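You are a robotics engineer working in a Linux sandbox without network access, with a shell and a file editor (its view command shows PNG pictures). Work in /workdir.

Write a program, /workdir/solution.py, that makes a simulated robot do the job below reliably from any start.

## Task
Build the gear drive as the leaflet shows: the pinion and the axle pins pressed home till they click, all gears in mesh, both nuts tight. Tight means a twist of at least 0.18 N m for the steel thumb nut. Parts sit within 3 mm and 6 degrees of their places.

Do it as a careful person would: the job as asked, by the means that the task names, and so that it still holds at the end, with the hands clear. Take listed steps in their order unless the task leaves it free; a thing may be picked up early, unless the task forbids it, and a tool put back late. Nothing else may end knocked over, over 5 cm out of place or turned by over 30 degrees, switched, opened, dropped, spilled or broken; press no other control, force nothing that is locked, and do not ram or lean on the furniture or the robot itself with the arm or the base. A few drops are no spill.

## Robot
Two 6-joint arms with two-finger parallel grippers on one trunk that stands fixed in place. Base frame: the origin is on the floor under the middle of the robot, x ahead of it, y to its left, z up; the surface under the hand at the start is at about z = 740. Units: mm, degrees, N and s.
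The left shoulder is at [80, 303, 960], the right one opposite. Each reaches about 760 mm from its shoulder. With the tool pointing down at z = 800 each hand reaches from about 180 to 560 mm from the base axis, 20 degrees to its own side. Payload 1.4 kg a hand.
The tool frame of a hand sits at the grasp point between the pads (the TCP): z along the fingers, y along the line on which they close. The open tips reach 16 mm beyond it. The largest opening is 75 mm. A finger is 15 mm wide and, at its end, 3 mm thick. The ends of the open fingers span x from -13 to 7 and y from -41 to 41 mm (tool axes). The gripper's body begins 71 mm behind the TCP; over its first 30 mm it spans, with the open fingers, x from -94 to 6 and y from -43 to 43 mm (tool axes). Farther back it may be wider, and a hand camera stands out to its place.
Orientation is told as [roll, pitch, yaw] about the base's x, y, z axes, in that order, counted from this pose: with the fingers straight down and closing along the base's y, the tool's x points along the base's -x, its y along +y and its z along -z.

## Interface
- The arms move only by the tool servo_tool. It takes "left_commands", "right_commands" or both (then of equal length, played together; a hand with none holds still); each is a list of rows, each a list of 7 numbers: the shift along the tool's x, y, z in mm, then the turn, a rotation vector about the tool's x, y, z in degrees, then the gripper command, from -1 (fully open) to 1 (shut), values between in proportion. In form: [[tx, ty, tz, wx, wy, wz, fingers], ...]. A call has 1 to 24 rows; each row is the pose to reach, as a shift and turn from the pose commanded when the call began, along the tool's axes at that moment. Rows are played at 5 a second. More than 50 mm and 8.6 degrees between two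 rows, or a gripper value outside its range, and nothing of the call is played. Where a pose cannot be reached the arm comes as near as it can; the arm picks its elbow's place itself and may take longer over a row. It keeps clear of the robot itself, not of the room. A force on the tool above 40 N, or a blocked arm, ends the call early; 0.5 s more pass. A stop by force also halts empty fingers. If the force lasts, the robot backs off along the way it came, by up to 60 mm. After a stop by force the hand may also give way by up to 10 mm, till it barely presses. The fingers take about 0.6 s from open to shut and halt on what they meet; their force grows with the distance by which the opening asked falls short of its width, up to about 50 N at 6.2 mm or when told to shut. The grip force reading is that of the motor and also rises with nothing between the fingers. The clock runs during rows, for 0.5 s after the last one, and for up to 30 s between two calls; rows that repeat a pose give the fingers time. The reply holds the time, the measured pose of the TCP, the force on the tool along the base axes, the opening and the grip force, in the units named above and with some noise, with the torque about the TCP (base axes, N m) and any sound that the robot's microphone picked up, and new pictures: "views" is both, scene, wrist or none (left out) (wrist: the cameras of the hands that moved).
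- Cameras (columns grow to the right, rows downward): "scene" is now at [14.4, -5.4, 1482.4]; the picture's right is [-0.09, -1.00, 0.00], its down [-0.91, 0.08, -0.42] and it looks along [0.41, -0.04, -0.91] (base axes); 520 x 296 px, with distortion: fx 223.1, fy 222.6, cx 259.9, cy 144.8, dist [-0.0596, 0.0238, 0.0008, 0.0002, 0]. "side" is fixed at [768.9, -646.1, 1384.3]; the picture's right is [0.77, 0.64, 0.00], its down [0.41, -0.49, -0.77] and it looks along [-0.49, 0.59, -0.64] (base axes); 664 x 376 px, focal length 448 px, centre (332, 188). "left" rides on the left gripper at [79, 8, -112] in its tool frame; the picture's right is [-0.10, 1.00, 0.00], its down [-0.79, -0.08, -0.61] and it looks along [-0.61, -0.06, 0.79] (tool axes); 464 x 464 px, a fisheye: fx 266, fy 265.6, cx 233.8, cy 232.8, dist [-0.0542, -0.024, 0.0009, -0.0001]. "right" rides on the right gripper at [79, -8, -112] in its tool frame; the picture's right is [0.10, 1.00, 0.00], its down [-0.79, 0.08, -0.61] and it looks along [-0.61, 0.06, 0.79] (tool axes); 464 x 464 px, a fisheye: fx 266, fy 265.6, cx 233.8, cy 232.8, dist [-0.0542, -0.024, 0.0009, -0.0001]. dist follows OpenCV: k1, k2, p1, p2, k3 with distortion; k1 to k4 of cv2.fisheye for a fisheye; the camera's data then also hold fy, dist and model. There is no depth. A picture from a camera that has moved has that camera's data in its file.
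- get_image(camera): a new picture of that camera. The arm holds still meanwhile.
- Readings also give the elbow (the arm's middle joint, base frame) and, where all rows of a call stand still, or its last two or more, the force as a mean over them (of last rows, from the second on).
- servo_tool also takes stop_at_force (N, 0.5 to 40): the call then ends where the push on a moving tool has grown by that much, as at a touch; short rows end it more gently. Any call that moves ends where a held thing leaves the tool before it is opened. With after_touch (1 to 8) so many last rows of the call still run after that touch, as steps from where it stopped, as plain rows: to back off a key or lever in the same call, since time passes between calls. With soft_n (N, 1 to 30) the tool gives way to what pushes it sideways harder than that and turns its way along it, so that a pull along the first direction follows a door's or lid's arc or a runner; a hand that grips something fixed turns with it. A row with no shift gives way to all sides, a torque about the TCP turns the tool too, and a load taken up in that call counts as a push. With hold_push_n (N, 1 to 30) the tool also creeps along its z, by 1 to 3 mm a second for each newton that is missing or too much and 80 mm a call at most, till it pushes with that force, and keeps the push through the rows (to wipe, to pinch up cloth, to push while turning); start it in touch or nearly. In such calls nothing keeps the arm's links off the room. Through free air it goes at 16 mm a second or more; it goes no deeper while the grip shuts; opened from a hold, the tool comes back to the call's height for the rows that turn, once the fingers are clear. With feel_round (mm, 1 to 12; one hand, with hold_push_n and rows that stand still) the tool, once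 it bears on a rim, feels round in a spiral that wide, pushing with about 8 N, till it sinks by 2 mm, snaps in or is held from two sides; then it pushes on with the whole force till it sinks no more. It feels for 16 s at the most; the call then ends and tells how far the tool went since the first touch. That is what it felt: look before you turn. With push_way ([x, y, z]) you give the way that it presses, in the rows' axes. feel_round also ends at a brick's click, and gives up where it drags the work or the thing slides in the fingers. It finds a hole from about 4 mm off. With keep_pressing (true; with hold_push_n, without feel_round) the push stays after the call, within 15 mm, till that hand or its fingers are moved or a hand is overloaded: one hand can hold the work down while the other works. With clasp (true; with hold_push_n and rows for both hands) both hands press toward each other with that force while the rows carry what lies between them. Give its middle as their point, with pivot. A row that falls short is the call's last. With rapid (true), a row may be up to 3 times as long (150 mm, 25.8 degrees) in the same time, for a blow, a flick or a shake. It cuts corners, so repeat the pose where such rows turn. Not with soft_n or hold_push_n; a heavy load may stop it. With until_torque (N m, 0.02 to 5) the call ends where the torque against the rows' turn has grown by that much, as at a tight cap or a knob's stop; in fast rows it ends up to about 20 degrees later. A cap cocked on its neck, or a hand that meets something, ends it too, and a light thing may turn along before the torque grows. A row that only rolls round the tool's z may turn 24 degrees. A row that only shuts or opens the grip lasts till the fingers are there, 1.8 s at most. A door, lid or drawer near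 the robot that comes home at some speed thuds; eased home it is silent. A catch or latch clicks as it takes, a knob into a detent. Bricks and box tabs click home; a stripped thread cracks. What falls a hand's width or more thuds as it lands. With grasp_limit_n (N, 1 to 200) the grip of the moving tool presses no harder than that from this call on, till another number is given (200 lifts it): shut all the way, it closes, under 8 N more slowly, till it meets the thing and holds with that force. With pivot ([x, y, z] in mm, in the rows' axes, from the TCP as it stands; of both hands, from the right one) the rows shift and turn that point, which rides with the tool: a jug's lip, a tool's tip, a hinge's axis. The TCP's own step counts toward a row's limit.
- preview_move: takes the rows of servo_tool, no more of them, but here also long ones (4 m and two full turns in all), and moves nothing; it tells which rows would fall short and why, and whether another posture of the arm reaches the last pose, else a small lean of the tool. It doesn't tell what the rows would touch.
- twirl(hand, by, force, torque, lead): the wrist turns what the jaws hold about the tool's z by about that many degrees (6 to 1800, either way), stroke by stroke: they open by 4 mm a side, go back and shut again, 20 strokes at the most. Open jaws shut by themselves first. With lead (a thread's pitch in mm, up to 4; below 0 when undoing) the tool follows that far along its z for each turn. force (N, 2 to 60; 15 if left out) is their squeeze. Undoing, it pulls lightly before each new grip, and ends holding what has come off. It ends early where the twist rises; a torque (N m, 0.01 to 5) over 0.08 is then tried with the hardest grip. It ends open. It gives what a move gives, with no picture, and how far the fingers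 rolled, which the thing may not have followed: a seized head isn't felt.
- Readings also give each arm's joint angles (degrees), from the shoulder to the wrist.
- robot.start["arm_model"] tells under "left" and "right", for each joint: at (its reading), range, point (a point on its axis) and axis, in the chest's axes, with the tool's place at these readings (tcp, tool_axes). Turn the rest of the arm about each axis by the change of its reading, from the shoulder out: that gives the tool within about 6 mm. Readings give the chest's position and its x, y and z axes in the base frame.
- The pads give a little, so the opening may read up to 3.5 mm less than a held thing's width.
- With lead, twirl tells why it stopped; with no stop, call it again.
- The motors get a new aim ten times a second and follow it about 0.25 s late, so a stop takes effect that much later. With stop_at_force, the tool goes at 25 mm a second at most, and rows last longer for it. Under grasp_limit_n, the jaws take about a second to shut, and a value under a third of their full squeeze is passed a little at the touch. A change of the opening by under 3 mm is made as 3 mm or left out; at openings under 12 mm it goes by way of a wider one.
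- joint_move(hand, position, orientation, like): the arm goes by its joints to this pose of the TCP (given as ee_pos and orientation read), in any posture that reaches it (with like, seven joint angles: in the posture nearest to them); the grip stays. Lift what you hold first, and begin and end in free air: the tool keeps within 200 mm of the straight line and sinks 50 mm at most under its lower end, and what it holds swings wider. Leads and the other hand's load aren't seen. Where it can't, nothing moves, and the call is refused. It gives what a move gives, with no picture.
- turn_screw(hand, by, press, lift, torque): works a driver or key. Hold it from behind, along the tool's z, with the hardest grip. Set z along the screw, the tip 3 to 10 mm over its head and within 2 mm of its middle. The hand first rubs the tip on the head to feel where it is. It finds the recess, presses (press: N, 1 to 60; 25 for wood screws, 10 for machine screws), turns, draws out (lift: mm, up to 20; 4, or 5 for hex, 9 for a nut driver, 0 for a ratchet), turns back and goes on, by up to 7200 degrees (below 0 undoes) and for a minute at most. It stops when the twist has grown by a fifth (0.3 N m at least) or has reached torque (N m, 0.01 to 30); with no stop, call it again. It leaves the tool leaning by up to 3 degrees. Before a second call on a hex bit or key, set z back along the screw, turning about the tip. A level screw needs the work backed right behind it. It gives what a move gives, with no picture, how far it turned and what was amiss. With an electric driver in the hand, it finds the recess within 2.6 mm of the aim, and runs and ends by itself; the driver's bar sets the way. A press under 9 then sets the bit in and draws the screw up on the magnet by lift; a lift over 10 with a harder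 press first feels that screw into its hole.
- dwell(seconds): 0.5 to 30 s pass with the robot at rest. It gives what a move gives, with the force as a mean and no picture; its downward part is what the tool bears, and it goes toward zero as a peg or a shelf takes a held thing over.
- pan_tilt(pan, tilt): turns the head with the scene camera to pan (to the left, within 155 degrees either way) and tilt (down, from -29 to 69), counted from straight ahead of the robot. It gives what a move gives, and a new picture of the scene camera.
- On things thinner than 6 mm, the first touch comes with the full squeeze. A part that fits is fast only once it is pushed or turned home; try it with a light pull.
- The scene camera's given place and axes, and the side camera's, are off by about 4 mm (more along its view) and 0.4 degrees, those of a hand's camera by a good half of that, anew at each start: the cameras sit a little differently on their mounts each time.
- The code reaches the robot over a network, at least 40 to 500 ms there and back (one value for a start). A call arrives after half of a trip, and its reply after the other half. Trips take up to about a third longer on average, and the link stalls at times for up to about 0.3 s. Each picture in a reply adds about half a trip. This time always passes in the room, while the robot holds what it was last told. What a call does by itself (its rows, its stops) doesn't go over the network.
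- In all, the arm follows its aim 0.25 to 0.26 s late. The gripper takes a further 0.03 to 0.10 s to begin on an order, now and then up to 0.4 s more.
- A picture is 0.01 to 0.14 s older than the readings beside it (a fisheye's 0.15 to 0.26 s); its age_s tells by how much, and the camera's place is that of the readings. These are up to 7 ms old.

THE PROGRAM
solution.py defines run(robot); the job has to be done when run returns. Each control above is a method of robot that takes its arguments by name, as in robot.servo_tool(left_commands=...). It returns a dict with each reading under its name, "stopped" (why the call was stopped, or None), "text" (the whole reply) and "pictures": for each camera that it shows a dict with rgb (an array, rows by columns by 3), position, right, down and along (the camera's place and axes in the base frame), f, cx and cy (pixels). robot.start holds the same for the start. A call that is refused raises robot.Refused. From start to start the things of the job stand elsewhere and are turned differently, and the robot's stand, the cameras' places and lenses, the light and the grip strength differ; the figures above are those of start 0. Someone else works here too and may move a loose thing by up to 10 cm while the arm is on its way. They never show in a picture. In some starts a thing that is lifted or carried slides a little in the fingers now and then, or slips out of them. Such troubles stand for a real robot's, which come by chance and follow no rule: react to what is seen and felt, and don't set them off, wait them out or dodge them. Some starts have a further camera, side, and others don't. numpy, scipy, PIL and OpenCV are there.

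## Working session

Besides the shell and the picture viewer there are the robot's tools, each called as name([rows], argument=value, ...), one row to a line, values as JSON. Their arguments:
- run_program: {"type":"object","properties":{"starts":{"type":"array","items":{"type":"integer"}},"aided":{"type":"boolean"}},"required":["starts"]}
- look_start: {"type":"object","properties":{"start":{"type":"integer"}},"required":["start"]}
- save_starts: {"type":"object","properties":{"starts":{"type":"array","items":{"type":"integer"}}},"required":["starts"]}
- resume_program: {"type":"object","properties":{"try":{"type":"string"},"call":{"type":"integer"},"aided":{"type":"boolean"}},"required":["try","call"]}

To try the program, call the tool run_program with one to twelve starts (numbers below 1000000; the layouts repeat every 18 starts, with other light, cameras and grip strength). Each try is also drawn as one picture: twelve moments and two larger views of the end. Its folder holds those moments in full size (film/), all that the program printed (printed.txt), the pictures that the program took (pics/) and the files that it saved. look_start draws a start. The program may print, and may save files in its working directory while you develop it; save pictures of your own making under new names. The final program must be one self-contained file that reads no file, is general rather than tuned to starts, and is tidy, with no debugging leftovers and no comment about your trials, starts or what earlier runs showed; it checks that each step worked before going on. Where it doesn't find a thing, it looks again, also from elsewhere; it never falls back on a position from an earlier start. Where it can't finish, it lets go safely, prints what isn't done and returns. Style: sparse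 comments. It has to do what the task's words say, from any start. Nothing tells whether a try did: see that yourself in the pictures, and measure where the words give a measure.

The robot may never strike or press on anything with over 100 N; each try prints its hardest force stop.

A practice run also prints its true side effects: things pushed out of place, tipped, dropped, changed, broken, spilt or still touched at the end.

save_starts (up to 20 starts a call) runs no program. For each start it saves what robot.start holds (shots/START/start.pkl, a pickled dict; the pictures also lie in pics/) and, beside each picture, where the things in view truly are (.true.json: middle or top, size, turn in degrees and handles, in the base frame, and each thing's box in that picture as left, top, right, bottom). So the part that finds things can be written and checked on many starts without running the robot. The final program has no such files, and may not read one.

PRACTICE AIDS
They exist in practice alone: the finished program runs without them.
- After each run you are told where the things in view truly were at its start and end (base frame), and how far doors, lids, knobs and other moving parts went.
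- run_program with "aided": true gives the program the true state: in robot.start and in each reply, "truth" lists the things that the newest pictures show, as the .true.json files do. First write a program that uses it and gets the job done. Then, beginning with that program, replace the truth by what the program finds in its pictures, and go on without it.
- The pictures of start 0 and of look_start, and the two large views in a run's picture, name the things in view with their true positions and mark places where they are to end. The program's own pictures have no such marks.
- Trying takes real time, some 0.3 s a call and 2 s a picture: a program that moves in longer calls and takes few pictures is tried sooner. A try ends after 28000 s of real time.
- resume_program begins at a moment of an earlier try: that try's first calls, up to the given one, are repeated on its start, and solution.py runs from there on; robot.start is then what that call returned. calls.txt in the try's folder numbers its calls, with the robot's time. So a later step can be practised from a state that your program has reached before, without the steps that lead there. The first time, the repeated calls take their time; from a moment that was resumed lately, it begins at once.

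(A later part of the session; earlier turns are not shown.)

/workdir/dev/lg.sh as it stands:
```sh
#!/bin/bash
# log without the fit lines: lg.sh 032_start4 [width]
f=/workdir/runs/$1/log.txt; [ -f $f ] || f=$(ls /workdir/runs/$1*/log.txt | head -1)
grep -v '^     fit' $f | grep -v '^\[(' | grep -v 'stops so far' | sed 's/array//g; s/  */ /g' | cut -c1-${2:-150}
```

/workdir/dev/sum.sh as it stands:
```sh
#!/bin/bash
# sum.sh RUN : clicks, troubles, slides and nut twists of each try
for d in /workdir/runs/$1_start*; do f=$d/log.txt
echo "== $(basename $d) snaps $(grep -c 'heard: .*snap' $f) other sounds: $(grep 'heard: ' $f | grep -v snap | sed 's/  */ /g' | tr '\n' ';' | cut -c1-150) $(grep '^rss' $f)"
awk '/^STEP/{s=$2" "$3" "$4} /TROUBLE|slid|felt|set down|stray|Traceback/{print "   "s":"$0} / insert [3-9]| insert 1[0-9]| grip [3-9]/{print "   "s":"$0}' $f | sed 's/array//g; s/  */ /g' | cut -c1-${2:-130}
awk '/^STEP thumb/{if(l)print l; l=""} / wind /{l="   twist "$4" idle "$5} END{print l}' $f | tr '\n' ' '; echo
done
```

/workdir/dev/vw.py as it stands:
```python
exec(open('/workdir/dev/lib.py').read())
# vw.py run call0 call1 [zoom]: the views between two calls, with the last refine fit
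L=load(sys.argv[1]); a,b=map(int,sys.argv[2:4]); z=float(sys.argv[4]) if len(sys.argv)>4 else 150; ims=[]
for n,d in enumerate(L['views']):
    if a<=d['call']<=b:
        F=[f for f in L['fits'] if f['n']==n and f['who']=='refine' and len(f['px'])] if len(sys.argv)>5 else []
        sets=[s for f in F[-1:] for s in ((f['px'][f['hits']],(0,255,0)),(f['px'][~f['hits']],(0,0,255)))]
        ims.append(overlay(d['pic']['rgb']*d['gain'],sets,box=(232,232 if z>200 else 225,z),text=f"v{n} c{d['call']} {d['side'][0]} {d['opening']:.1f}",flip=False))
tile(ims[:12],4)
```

run_program(starts=[108,109,110,111,112,113,114,115])

```text
start 108: the program ran to its end; ended at 1927 s after 817 calls; force stops 0; side effects: none; picture: runs/043_start108/film.png
truly, at the start (base frame, mm): red gear motor middle [278.0, -335.0, 767.0], turned -74.0 degrees; yellow spacer middle [171.0, 101.0, 755.0], turned -54.0 degrees; yellow gear middle [451.0, 53.0, 765.0], turned -70.0 degrees; orange spacer middle [543.0, -79.0, 759.0], turned -168.0 degrees; orange gear middle [292.0, 261.0, 761.0], turned -123.0 degrees; blue spacer middle [252.0, 40.0, 763.0], turned 8.0 degrees; blue gear middle [444.0, -84.0, 757.0], turned 132.0 degrees; black sleeve middle [480.0, 185.0, 779.0], turned 30.0 degrees; black sleeve middle [258.0, 123.0, 779.0], turned 178.0 degrees; bridge bar middle [220.0, -110.0, 764.0], turned -90.0 degrees; white pinion middle [494.0, -274.0, 758.0], turned -71.0 degrees; axle pin middle [340.0, -310.0, 783.0], turned -90.0 degrees; axle pin middle [340.0, -360.0, 783.0], turned -90.0 degrees; axle pin middle [340.0, -410.0, 783.0], turned -90.0 degrees; steel thumb nut middle [406.0, -423.0, 755.0], turned 0.0 degrees; steel thumb nut middle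 [240.0, -448.0, 755.0], turned 70.0 degrees
truly, at the end (base frame, mm): red gear motor middle [340.0, -172.0, 779.0], turned -90.0 degrees; yellow spacer middle [340.0, -110.0, 781.0], turned 34.0 degrees; yellow gear middle [340.0, -110.0, 803.0], turned -65.0 degrees; orange spacer middle [340.0, -73.0, 785.0], turned 176.0 degrees; orange gear middle [340.0, -73.0, 807.0], turned -31.0 degrees; blue spacer middle [340.0, -37.0, 789.0], turned 68.0 degrees; blue gear middle [341.0, -37.0, 811.0], turned -112.0 degrees; black sleeve middle [339.0, -225.0, 790.0], turned 46.0 degrees; black sleeve middle [341.0, 4.0, 790.0], turned -62.0 degrees; bridge bar middle [340.0, -111.0, 823.0], turned -90.0 degrees; white pinion middle [340.0, -146.0, 796.0], turned -11.0 degrees; axle pin middle [340.0, -110.0, 795.0], turned -75.0 degrees; axle pin middle [340.0, -37.0, 795.0], turned -16.0 degrees; axle pin middle [340.0, -73.0, 795.0], turned -15.0 degrees; steel thumb nut middle [341.0, 4.0, 832.0], turned 62.0 degrees; steel thumb nut middle [340.0, -224.0, 832.0], turned 62.0 degrees

start 109: the program ran to its end; ended at 1882 s after 796 calls; force stops 0; side effects: none; picture: runs/043_start109/film.png
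truly, at the start (base frame, mm): red gear motor middle [647.0, -79.0, 767.0], turned -163.0 degrees; yellow spacer middle [566.0, 335.0, 755.0], turned 145.0 degrees; yellow gear middle [525.0, 278.0, 765.0], turned -90.0 degrees; orange spacer middle [328.0, 133.0, 759.0], turned 78.0 degrees; orange gear middle [374.0, 362.0, 761.0], turned 59.0 degrees; blue spacer middle [399.0, 263.0, 763.0], turned 95.0 degrees; blue gear middle [618.0, 284.0, 757.0], turned -5.0 degrees; black sleeve middle [598.0, 73.0, 779.0], turned 131.0 degrees; black sleeve middle [467.0, 276.0, 779.0], turned -106.0 degrees; bridge bar middle [370.0, -10.0, 764.0], turned -90.0 degrees; white pinion middle [489.0, -354.0, 758.0], turned -33.0 degrees; axle pin middle [490.0, -210.0, 783.0], turned -90.0 degrees; axle pin middle [490.0, -260.0, 783.0], turned -90.0 degrees; axle pin middle [490.0, -310.0, 783.0], turned -90.0 degrees; steel thumb nut middle [645.0, -226.0, 755.0], turned 63.0 degrees; steel thumb nut middle [420.0, -339.0, 755.0], turned -21.0 degrees
truly, at the end (base frame, mm): red gear motor middle [490.0, -71.0, 779.0], turned -89.0 degrees; yellow spacer middle [490.0, -10.0, 781.0], turned -169.0 degrees; yellow gear middle [490.0, -10.0, 803.0], turned -114.0 degrees; orange spacer middle [490.0, 27.0, 785.0], turned 105.0 degrees; orange gear middle [490.0, 27.0, 807.0], turned 143.0 degrees; blue spacer middle [490.0, 63.0, 789.0], turned -23.0 degrees; blue gear middle [490.0, 63.0, 811.0], turned -55.0 degrees; black sleeve middle [490.0, -124.0, 790.0], turned 131.0 degrees; black sleeve middle [490.0, 104.0, 790.0], turned 45.0 degrees; bridge bar middle [490.0, -10.0, 823.0], turned -90.0 degrees; white pinion middle [490.0, -46.0, 796.0], turned -34.0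 degrees; axle pin middle [490.0, 63.0, 795.0], turned -15.0 degrees; axle pin middle [490.0, 27.0, 795.0], turned -55.0 degrees; axle pin middle [490.0, -10.0, 795.0], turned -105.0 degrees; steel thumb nut middle [490.0, -124.0, 832.0], turned 50.0 degrees; steel thumb nut middle [490.0, 104.0, 832.0], turned 64.0 degrees

start 110: the program ran to its end; ended at 2124 s after 743 calls; force stops 0; side effects: none; picture: runs/043_start110/film.png
truly, at the start (base frame, mm): red gear motor middle [340.0, -252.0, 767.0], turned -57.0 degrees; yellow spacer middle [379.0, 417.0, 755.0], turned 107.0 degrees; yellow gear middle [529.0, 362.0, 765.0], turned 76.0 degrees; orange spacer middle [476.0, 273.0, 759.0], turned 70.0 degrees; orange gear middle [586.0, 133.0, 761.0], turned 142.0 degrees; blue spacer middle [353.0, 19.0, 763.0], turned -65.0 degrees; blue gear middle [562.0, -37.0, 757.0], turned -48.0 degrees; black sleeve middle [357.0, 190.0, 779.0], turned -127.0 degrees; black sleeve middle [414.0, 405.0, 779.0], turned -92.0 degrees; bridge bar middle [320.0, 40.0, 764.0], turned -90.0 degrees; white pinion middle [437.0, -342.0, 758.0], turned -105.0 degrees; axle pin middle [440.0, -160.0, 783.0], turned -90.0 degrees; axle pin middle [440.0, -210.0, 783.0], turned -90.0 degrees; axle pin middle [440.0, -260.0, 783.0], turned -90.0 degrees; steel thumb nut middle [499.0, -374.0, 755.0], turned -29.0 degrees; steel thumb nut middle [339.0, -121.0, 755.0], turned -62.0 degrees
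truly, at the end (base frame, mm): red gear motor middle [440.0, -22.0, 779.0], turned -90.0 degrees; yellow spacer middle [440.0, 40.0, 781.0], turned -105.0 degrees; yellow gear middle [440.0, 40.0, 803.0], turned -156.0 degrees; orange spacer middle [440.0, 77.0, 785.0], turned 38.0 degrees; orange gear middle [440.0, 77.0, 807.0], turned 169.0 degrees; blue spacer middle [440.0, 114.0, 789.0], turned -124.0 degrees; blue gear middle [440.0, 114.0, 811.0], turned -36.0 degrees; black sleeve middle [440.0, 154.0, 790.0], turned 32.0 degrees; black sleeve middle [439.0, -74.0, 790.0], turned 14.0 degrees; bridge bar middle [440.0, 40.0, 823.0], turned -90.0 degrees; white pinion middle [439.0, 3.0, 796.0], turned -70.0 degrees; axle pin middle [440.0, 40.0, 795.0], turned -155.0 degrees; axle pin middle [440.0, 77.0, 795.0], turned -26.0 degrees; axle pin middle [440.0, 113.0, 795.0], turned 10.0 degrees; steel thumb nut middle [439.0, -74.0, 832.0], turned -114.0 degrees; steel thumb nut middle [440.0, 154.0, 832.0], turned 94.0 degrees

start 111: the program ran to its end; ended at 2119 s after 871 calls; force stops 0; side effects: none; picture: runs/043_start111/film.png
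truly, at the start (base frame, mm): red gear motor middle [619.0, -431.0, 767.0], turned -56.0 degrees; yellow spacer middle [356.0, 250.0, 755.0], turned -34.0 degrees; yellow gear middle [355.0, 321.0, 765.0], turned -132.0 degrees; orange spacer middle [524.0, 133.0, 759.0], turned 123.0 degrees; orange gear middle [499.0, 310.0, 761.0], turned -148.0 degrees; blue spacer middle [539.0, -52.0, 763.0], turned 151.0 degrees; blue gear middle [607.0, -2.0, 757.0], turned 88.0 degrees; black sleeve middle [582.0, -64.0, 779.0], turned -27.0 degrees; black sleeve middle [280.0, 38.0, 779.0], turned -122.0 degrees; bridge bar middle [320.0, -60.0, 764.0], turned -90.0 degrees; white pinion middle [621.0, -204.0, 758.0], turned 145.0 degrees; axle pin middle [440.0, -260.0, 783.0], turned -90.0 degrees; axle pin middle [440.0, -310.0, 783.0], turned -90.0 degrees; axle pin middle [440.0, -360.0, 783.0], turned -90.0 degrees; steel thumb nut middle [528.0, -218.0, 755.0], turned -66.0 degrees; steel thumb nut middle [486.0, -355.0, 755.0], turned 25.0 degrees
truly, at the end (base frame, mm): red gear motor middle [440.0, -121.0, 779.0], turned -90.0 degrees; yellow gear middle [440.0, -60.0, 803.0], turned 146.0 degrees; orange spacer middle [440.0, -24.0, 785.0], turned -166.0 degrees; orange gear middle [440.0, -23.0, 807.0], turned 108.0 degrees; blue spacer middle [440.0, 13.0, 789.0], turned 154.0 degrees; blue gear middle [441.0, 13.0, 811.0], turned 42.0 degrees; black sleeve middle [439.0, -175.0, 790.0], turned -40.0 degrees; black sleeve middle [441.0, 53.0, 790.0], turned -41.0 degrees; bridge bar middle [440.0, -61.0, 823.0], turned -91.0 degrees; white pinion middle [440.0, -96.0, 796.0], turned 155.0 degrees; axle pin middle [440.0, 13.0, 795.0], turned -71.0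 degrees; axle pin middle [440.0, -23.0, 795.0], turned -70.0 degrees; axle pin middle [440.0, -60.0, 795.0], turned -65.0 degrees; steel thumb nut middle [439.0, -174.0, 833.0], turned -153.0 degrees; steel thumb nut middle [441.0, 54.0, 833.0], turned -121.0 degrees

start 112: the program ran to its end; ended at 1733 s after 768 calls; force stops 0; side effects: none; picture: runs/043_start112/film.png
truly, at the start (base frame, mm): red gear motor middle [386.0, -363.0, 767.0], turned 148.0 degrees; yellow spacer middle [241.0, 368.0, 755.0], turned 148.0 degrees; yellow gear middle [404.0, 396.0, 765.0], turned -153.0 degrees; orange spacer middle [271.0, -3.0, 759.0], turned 116.0 degrees; orange gear middle [425.0, 224.0, 761.0], turned 141.0 degrees; blue spacer middle [470.0, 314.0, 763.0], turned -160.0 degrees; blue gear middle [514.0, 109.0, 757.0], turned -142.0 degrees; black sleeve middle [301.0, 437.0, 779.0], turned -46.0 degrees; black sleeve middle [412.0, 139.0, 779.0], turned -140.0 degrees; bridge bar middle [220.0, 40.0, 764.0], turned -90.0 degrees; white pinion middle [418.0, 34.0, 758.0], turned -58.0 degrees; axle pin middle [340.0, -160.0, 783.0], turned -90.0 degrees; axle pin middle [340.0, -210.0, 783.0], turned -90.0 degrees; axle pin middle [340.0, -260.0, 783.0], turned -90.0 degrees; steel thumb nut middle [185.0, -144.0, 755.0], turned -29.0 degrees; steel thumb nut middle [539.0, -192.0, 755.0], turned -100.0 degrees
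truly, at the end (base frame, mm): red gear motor middle [340.0, -22.0, 779.0], turned -90.0 degrees; yellow spacer middle [341.0, 40.0, 781.0], turned -31.0 degrees; yellow gear middle [340.0, 40.0, 803.0], turned -110.0 degrees; orange spacer middle [341.0, 77.0, 785.0], turned 116.0 degrees; orange gear middle [341.0, 77.0, 807.0], turned 84.0 degrees; blue spacer middle [341.0, 113.0, 789.0], turned 170.0 degrees; blue gear middle [340.0, 113.0, 811.0], turned 37.0 degrees; black sleeve middle [341.0, 153.0, 790.0], turned -21.0 degrees; black sleeve middle [340.0, -74.0, 790.0], turned -120.0 degrees; bridge bar middle [340.0, 39.0, 823.0], turned -90.0 degrees; white pinion middle [340.0, 3.0, 796.0], turned -74.0 degrees; axle pin middle [340.0, 40.0, 795.0], turned -75.0 degrees; axle pin middle [340.0, 77.0, 795.0], turned -85.0 degrees; axle pin middle [340.0, 113.0, 795.0], turned -65.0 degrees; steel thumb nut middle [340.0, 154.0, 832.0], turned -31.0 degrees; steel thumb nut middle [340.0, -74.0, 832.0], turned 145.0 degrees

start 113: the program ran to its end; ended at 1958 s after 836 calls; force stops 0; side effects: none; picture: runs/043_start113/film.png
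truly, at the start (base frame, mm): red gear motor middle [254.0, -323.0, 767.0], turned -155.0 degrees; yellow spacer middle [437.0, 71.0, 755.0], turned -130.0 degrees; yellow gear middle [354.0, 349.0, 765.0], turned 142.0 degrees; orange spacer middle [533.0, 213.0, 759.0], turned -53.0 degrees; orange gear middle [282.0, 225.0, 761.0], turned -115.0 degrees; blue spacer middle [280.0, 315.0, 763.0], turned 47.0 degrees; blue gear middle [459.0, 330.0, 757.0], turned 66.0 degrees; black sleeve middle [500.0, 138.0, 779.0], turned -165.0 degrees; black sleeve middle [172.0, 137.0, 779.0], turned 39.0 degrees; bridge bar middle [220.0, 40.0, 764.0], turned -90.0 degrees; white pinion middle [537.0, -99.0, 758.0], turned 134.0 degrees; axle pin middle [340.0, -160.0, 783.0], turned -90.0 degrees; axle pin middle [340.0, -210.0, 783.0], turned -90.0 degrees; axle pin middle [340.0, -260.0, 783.0], turned -90.0 degrees; steel thumb nut middle [383.0, -355.0, 755.0], turned -51.0 degrees; steel thumb nut middle [203.0, -227.0, 755.0], turned 12.0 degrees
truly, at the end (base frame, mm): red gear motor middle [340.0, -21.0, 779.0], turned -90.0 degrees; yellow spacer middle [340.0, 40.0, 781.0], turned 141.0 degrees; yellow gear middle [340.0, 40.0, 803.0], turned -156.0 degrees; orange spacer middle [340.0, 77.0, 785.0], turned 143.0 degrees; orange gear middle [340.0, 77.0, 807.0], turned -134.0 degrees; blue spacer middle [340.0, 113.0, 789.0], turned -14.0 degrees; blue gear middle [340.0, 113.0, 811.0], turned 38.0 degrees; black sleeve middle [340.0, 153.0, 790.0], turned 13.0 degrees; black sleeve middle [340.0, -75.0, 790.0], turned 37.0 degrees; bridge bar middle [340.0, 40.0, 823.0], turned -90.0 degrees; white pinion middle [340.0, 4.0, 796.0], turned -135.0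 degrees; axle pin middle [340.0, 40.0, 795.0], turned -82.0 degrees; axle pin middle [340.0, 77.0, 795.0], turned -90.0 degrees; axle pin middle [340.0, 113.0, 795.0], turned -61.0 degrees; steel thumb nut middle [340.0, 154.0, 832.0], turned -40.0 degrees; steel thumb nut middle [340.0, -74.0, 833.0], turned 31.0 degrees

start 114: the program ran to its end; ended at 1861 s after 735 calls; force stops 0; side effects: none; picture: runs/043_start114/film.png
truly, at the start (base frame, mm): red gear motor middle [504.0, -21.0, 767.0], turned 110.0 degrees; yellow spacer middle [505.0, 340.0, 755.0], turned -31.0 degrees; yellow gear middle [409.0, 347.0, 765.0], turned -84.0 degrees; orange spacer middle [324.0, 35.0, 759.0], turned -71.0 degrees; orange gear middle [304.0, 355.0, 761.0], turned -118.0 degrees; blue spacer middle [521.0, 111.0, 763.0], turned -137.0 degrees; blue gear middle [542.0, 248.0, 757.0], turned -77.0 degrees; black sleeve middle [224.0, 178.0, 779.0], turned -17.0 degrees; black sleeve middle [303.0, 198.0, 779.0], turned 95.0 degrees; bridge bar middle [270.0, -10.0, 764.0], turned -90.0 degrees; white pinion middle [465.0, -119.0, 758.0], turned -32.0 degrees; axle pin middle [390.0, -210.0, 783.0], turned -90.0 degrees; axle pin middle [390.0, -260.0, 783.0], turned -90.0 degrees; axle pin middle [390.0, -310.0, 783.0], turned -90.0 degrees; steel thumb nut middle [326.0, -188.0, 755.0], turned 78.0 degrees; steel thumb nut middle [266.0, -376.0, 755.0], turned 106.0 degrees
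truly, at the end (base frame, mm): red gear motor middle [389.0, -71.0, 779.0], turned -91.0 degrees; yellow spacer middle [390.0, -10.0, 781.0], turned -73.0 degrees; yellow gear middle [390.0, -10.0, 803.0], turned -12.0 degrees; orange spacer middle [390.0, 27.0, 785.0], turned -69.0 degrees; orange gear middle [390.0, 26.0, 807.0], turned -80.0 degrees; blue spacer middle [390.0, 63.0, 789.0], turned 59.0 degrees; blue gear middle [390.0, 63.0, 811.0], turned 129.0 degrees; black sleeve middle [390.0, 103.0, 790.0], turned 94.0 degrees; black sleeve middle [390.0, -125.0, 790.0], turned 121.0 degrees; bridge bar middle [390.0, -11.0, 823.0], turned -90.0 degrees; white pinion middle [390.0, -46.0, 796.0], turned -4.0 degrees; axle pin middle [390.0, 27.0, 795.0], turned -65.0 degrees; axle pin middle [390.0, -10.0, 795.0], turned -100.0 degrees; axle pin middle [390.0, 63.0, 795.0], turned 133.0 degrees; steel thumb nut middle [390.0, 104.0, 832.0], turned -107.0 degrees; steel thumb nut middle [389.0, -124.0, 832.0], turned 168.0 degrees

start 115: the program ran to its end; ended at 2093 s after 867 calls; force stops 0; side effects: none; picture: runs/043_start115/film.png
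truly, at the start (base frame, mm): red gear motor middle [549.0, -70.0, 767.0], turned -139.0 degrees; yellow spacer middle [601.0, 275.0, 755.0], turned -121.0 degrees; yellow gear middle [550.0, 354.0, 765.0], turned 133.0 degrees; orange spacer middle [554.0, 82.0, 759.0], turned 122.0 degrees; orange gear middle [613.0, 151.0, 761.0], turned -164.0 degrees; blue spacer middle [519.0, 109.0, 763.0], turned -66.0 degrees; blue gear middle [517.0, 187.0, 757.0], turned -57.0 degrees; black sleeve middle [550.0, 1.0, 779.0], turned 72.0 degrees; black sleeve middle [328.0, 333.0, 779.0], turned -148.0 degrees; bridge bar middle [320.0, -10.0, 764.0], turned -90.0 degrees; white pinion middle [387.0, -383.0, 758.0], turned 172.0 degrees; axle pin middle [440.0, -210.0, 783.0], turned -90.0 degrees; axle pin middle [440.0, -260.0, 783.0], turned -90.0 degrees; axle pin middle [440.0, -310.0, 783.0], turned -90.0 degrees; steel thumb nut middle [575.0, -309.0, 755.0], turned -173.0 degrees; steel thumb nut middle [504.0, -217.0, 755.0], turned -127.0 degrees
truly, at the end (base frame, mm): red gear motor middle [439.0, -72.0, 779.0], turned -90.0 degrees; yellow spacer middle [440.0, -10.0, 781.0], turned -100.0 degrees; yellow gear middle [440.0, -10.0, 803.0], turned 138.0 degrees; orange spacer middle [440.0, 26.0, 785.0], turned 165.0 degrees; orange gear middle [440.0, 26.0, 807.0], turned -153.0 degrees; blue spacer middle [440.0, 63.0, 789.0], turned 112.0 degrees; blue gear middle [440.0, 63.0, 811.0], turned -65.0 degrees; black sleeve middle [439.0, -124.0, 790.0], turned 40.0 degrees; black sleeve middle [440.0, 104.0, 790.0], turned -3.0 degrees; bridge bar middle [440.0, -11.0, 823.0], turned -91.0 degrees; white pinion middle [439.0, -47.0, 796.0], turned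 -144.0 degrees; axle pin middle [440.0, 27.0, 795.0], turned 90.0 degrees; axle pin middle [440.0, -10.0, 795.0], turned 35.0 degrees; axle pin middle [440.0, 63.0, 795.0], turned 134.0 degrees; steel thumb nut middle [439.0, -124.0, 832.0], turned 20.0 degrees; steel thumb nut middle [441.0, 104.0, 832.0], turned -78.0 degrees
```

```bash
cd /workdir; dev/sum.sh 043; grep -n "def \|argv" dev/t40.py | head
```

```text
== 043_start108 snaps 4 other sounds:  rss 270
 the pinion 217.6: [106] felt 2.36 [ -0.97 -1.02 0.14 -0.09 0.02 -72.81]
 thumb nut 2: [614] TROUBLE the thumb nut is not where it was
 thumb nut 2: [671] TROUBLE there is no way to take the thumb nut to its place
   twist 0.39 idle 0.04    twist 0.41 idle 0.04 
== 043_start109 snaps 4 other sounds:  rss 269
 the motor 165.4: [75] set down 0.0 [210. -99. 0.] 47.1
   twist 0.43 idle 0.06    twist 0.42 idle 0.03 
== 043_start110 snaps 4 other sounds:  rss 286
 axle pin 2: [148] slid [ 0.16 0.26 2.67 0.15 -0.02 0. ] 9.0 29.44 0.82
 sleeve 2 1042.9: [371] TROUBLE the sleeve is not where it was
   twist 0.4 idle 0.05    twist 0.38 idle 0.05 
== 043_start111 snaps 4 other sounds:  rss 295
 the motor 191.4: [87] set down 0.0 [210. -99. 0.] 24.85
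 the pinion 301.4: [122] TROUBLE the pinion is not where it was
 the pinion 301.4: [129] TROUBLE the pinion is not where it was
 the pinion 301.4: [137] TROUBLE the pinion is not where it was
 the pinion 301.4: [149] TROUBLE the fingers do not get down round a part
 the pinion 301.4: [176] set down 0.0 [175. -99. 0.] 25.23
 the blue gear: [430] TROUBLE the blue gear is not where it was
   twist 0.35 idle 0.04    twist 0.39 idle 0.03 
== 043_start112 snaps 4 other sounds:  rss 285
 the orange gear: [299] TROUBLE the orange gear is not where it was
   twist 0.36 idle 0.04    twist 0.38 idle 0.05 
== 043_start113 snaps 4 other sounds:  rss 261
 sleeve 2 913.6: [399] set down 0.0 [ 210. -132. 0.] 25.28
   twist 0.43 idle 0.04    twist 0.38 idle 0.04 
== 043_start114 snaps 4 other sounds:  rss 279
   twist 0.39 idle 0.04    twist 0.42 idle 0.05 
== 043_start115 snaps 4 other sounds:  rss 267
 the motor 156.2: [80] grip 3 [-0.3 1.24 2.54] [-0.05 -0.55 0.81]
 sleeve 2 1063.1: [452] slid [-0.7 1.37 3.51 1.21 0.61 -0.02] 9.23 51.58 0.8
 thumb nut 2: [804] TROUBLE the fingers do not get down round a part
   twist 0.38 idle 0.06    twist 0.37 idle 0.04 
5:def cases():
6:    for run in sys.argv[1:]:
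14:def job(c):
```

View /workdir/runs/043_start111/film.png

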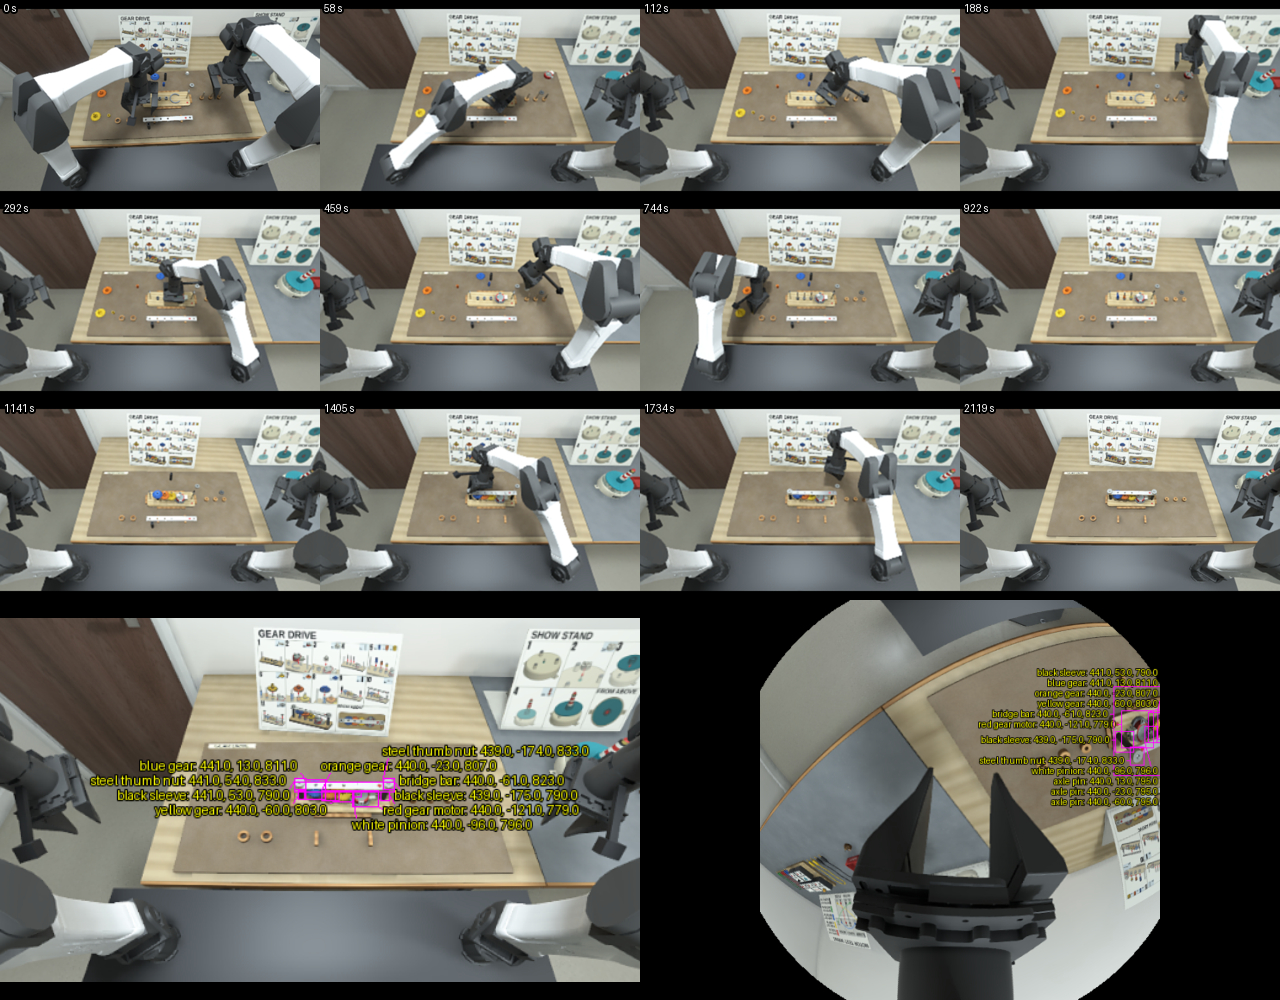

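```bash
cd /workdir && dev/lg.sh 043_start108 130 | sed -n '/STEP thumb nut 2/,/sweep/p'; sed -n '/STEP the pinion/,/\[149\] TROUBLE/p' runs/043_start111/log.txt | grep -v "sight_plate" | sed 's/  */ /g' | cut -c1-100 | grep -v "fit v.* refine" ; python3 dev/t40.py 041_start17 2>&1 | tail -5; python3 dev/vw.py 043_start108/ 606 690 232
```

```text
STEP thumb nut 2 1415.7 602
 [606] plan True 7.09 right 0 0
 [614] TROUBLE the thumb nut is not where it was
 [671] TROUBLE there is no way to take the thumb nut to its place
 [676] right hand out of reach, approached as far as the arm can: row 3 (row 3: the arm would meet the robot's body; short by 20.0
 [679] plan True 21.31 right 60 -25
 [687] grip 0 [ 0.89 -0.47 -0.37] [-0.13 0.35 0.49]
 [701] insert 0 [-0.5 1.19] -9.18 0.16 [0.51 0.09 2.84]
 [702] home [-0.09 1.22 -1.52] 0.16 [ 0.08 1.34 -0.93] 
 [702] home [-0.09 1.22 -1.52] 0.16 [ 0.08 1.34 -0.93] 
 [706] inspect [-0.03 0.26 0.59] -0.0 0.48
 [706] sweep right 0 180.0 27.69
STEP the pinion 301.4 119
 [119] plan True 39.96 right 345 -16
 fit v40 measure 25/106 [ 0.6 2.73 -0.02 -0. 0. -0. ] sd [0.49 0.4 0.7 0.2 0.2 3. ]
 fit v40 measure 46/102 [ 1.9 -0.96 0.03 0. 0. 0. ] sd [0.33 0.18 0.69 0.2 0.2 3. ]
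 fit v40 measure 7/92 [ 0.06 -1.3 0.01 0. -0. -0. ] sd [1.83 0.56 0.7 0.2 0.2 3. ]
 [122] TROUBLE the pinion is not where it was
 fit v41 measure 185/252 [ 0.46 0.31 -0.1 -0.02 0. 0. ] sd [0.76 0.34 0.66 0.2 0.2 3. ]
 fit v41 measure 51/91 [ 0.34 0.36 0.02 -0.01 -0.01 -0. ] sd [0.58 0.59 0.69 0.2 0.2 3. ]
 [126] plan True 65.3 right 345 -16
 fit v42 measure 26/105 [-1.47 1.23 -0.01 -0. 0. -0. ] sd [0.43 0.41 0.7 0.2 0.2 3. ]
 fit v42 measure 5/92 [-1.61 -0.18 0.04 0. -0. 0. ] sd [1.06 0.74 0.7 0.2 0.2 3. ]
 fit v42 measure 45/102 [ 0.46 0.12 -0.03 0. 0. -0. ] sd [0.31 0.28 0.69 0.2 0.2 3. ]
 [129] TROUBLE the pinion is not where it was
 fit v43 measure 192/255 [-0.7 0.52 -0.08 -0.01 0.02 0. ] sd [0.27 0.78 0.66 0.2 0.2 3. ]
 fit v43 measure 60/92 [ 0.21 -0.17 0.02 0.01 -0.01 -0. ] sd [0.36 0.6 0.69 0.2 0.2 3. ]
 [134] plan True 90.27 right 345 -16
 fit v44 measure 27/105 [-1.22 1.29 -0.01 -0. -0. -0. ] sd [0.39 0.4 0.7 0.2 0.2 3. ]
 fit v44 measure 11/91 [-0.7 1.1 0.01 0. -0. -0. ] sd [1.56 1. 0.7 0.2 0.2 3. ]
 fit v44 measure 48/100 [0.69 0.53 0.02 0.01 0. 0. ] sd [0.35 0.25 0.69 0.2 0.2 3. ]
 [137] TROUBLE the pinion is not where it was
 fit v45 measure 187/261 [ 0.27 -0.63 -0.07 0.02 0.01 0. ] sd [0.78 0.28 0.66 0.2 0.2 3. ]
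 fit v45 measure 49/91 [ 0.97 0.01 0.01 0. -0.01 -0. ] sd [0.4 0.66 0.69 0.2 0.2 3. ]
 [141] plan False 30.61 right 105 25
 fit v46 measure 46/91 [-0.26 0.48 0.02 0. 0. -0. ] sd [0.66 0.29 0.68 0.2 0.2 3. ]
 fit v47 measure 22/28 [ 0.75 0.45 -0.15 -0. 0. 0. ] sd [0.97 0.4 0.66 0.2 0.2 3. ]
 [149] grip 0 [-1.58 -1.05 -4.46] [-0.25 -1.82 0.76]
 [149] TROUBLE the fingers do not get down round a part
041_start17/ 243 axle pin [233.   2.   4.] was 0.46 | 0.43 lean 89 [173.  28.   4.]
041_start17/ 319 axle pin [ 32. 131.   4.] was 0.57 | 0.58 lean 90 [-26.  98.   4.]
```

View /workdir/v/a.png

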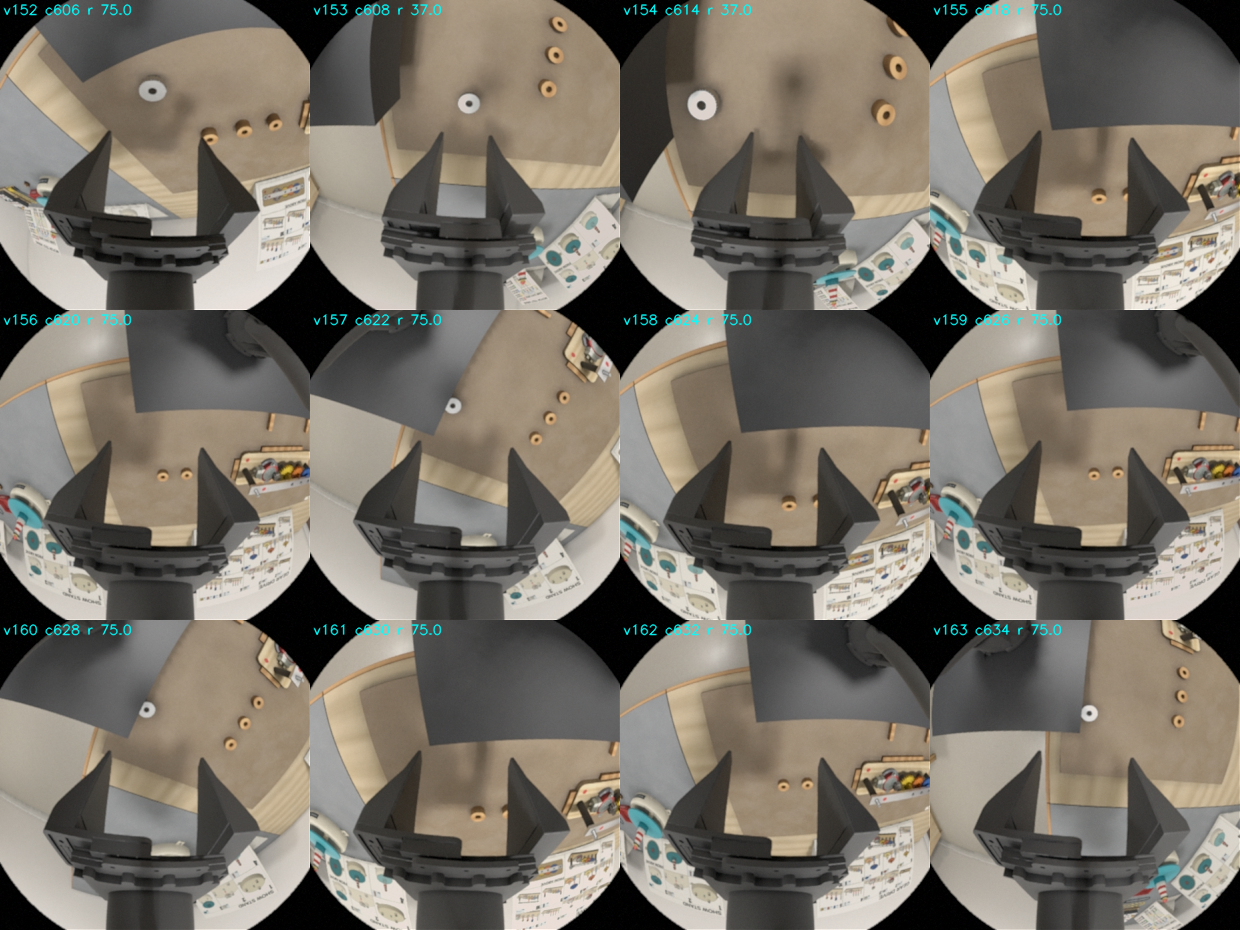

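```bash
cd /workdir && grep -n "def behind_plinth" -B3 -A10 src/*.py | cut -d- -f3- ; grep -n "behind_plinth\|PLINTH =" src/*.py; python3 dev/vw.py 043_start111/ 119 141 110 1
```

```text
    return ((leave > enter) & (norm(off + nearest[..., None] * way) < radius - 0.1)).any(1)


src/a_geometry.py:121:def behind_plinth(points, eye):
    """Which points of the robot's frame are hidden from the eye by the slab that carries the arms."""
    ends = (PLINTH[:, None] + (7, 0, 0) - eye) / (points - eye + 1e-9)
    enter, leave = ends.min(0).max(-1), ends.max(0).min(-1)
    return (enter < leave) & (enter < 1) & (leave > 0)
src/a_geometry.py:20:PLINTH = np.array([(-80, -410, 786), (162, 410, 857.0)])
src/a_geometry.py:121:def behind_plinth(points, eye):
src/c_view.py:101:        free &= ~behind_plinth(moved(self.on_robot, near), self.on_robot[:3, 3])
src/i_bench.py:207:        good &= ~behind_plinth(*(moved(inverse(arm.chain.base), points + shifts) for points in (seen, eyes)))
src/j_work.py:236:            risk = (np.interp(to_plinth, (-20, 0, 7, 16), (400, 150, 30, 0)) + 30 * behind_plinth(*sight)
```

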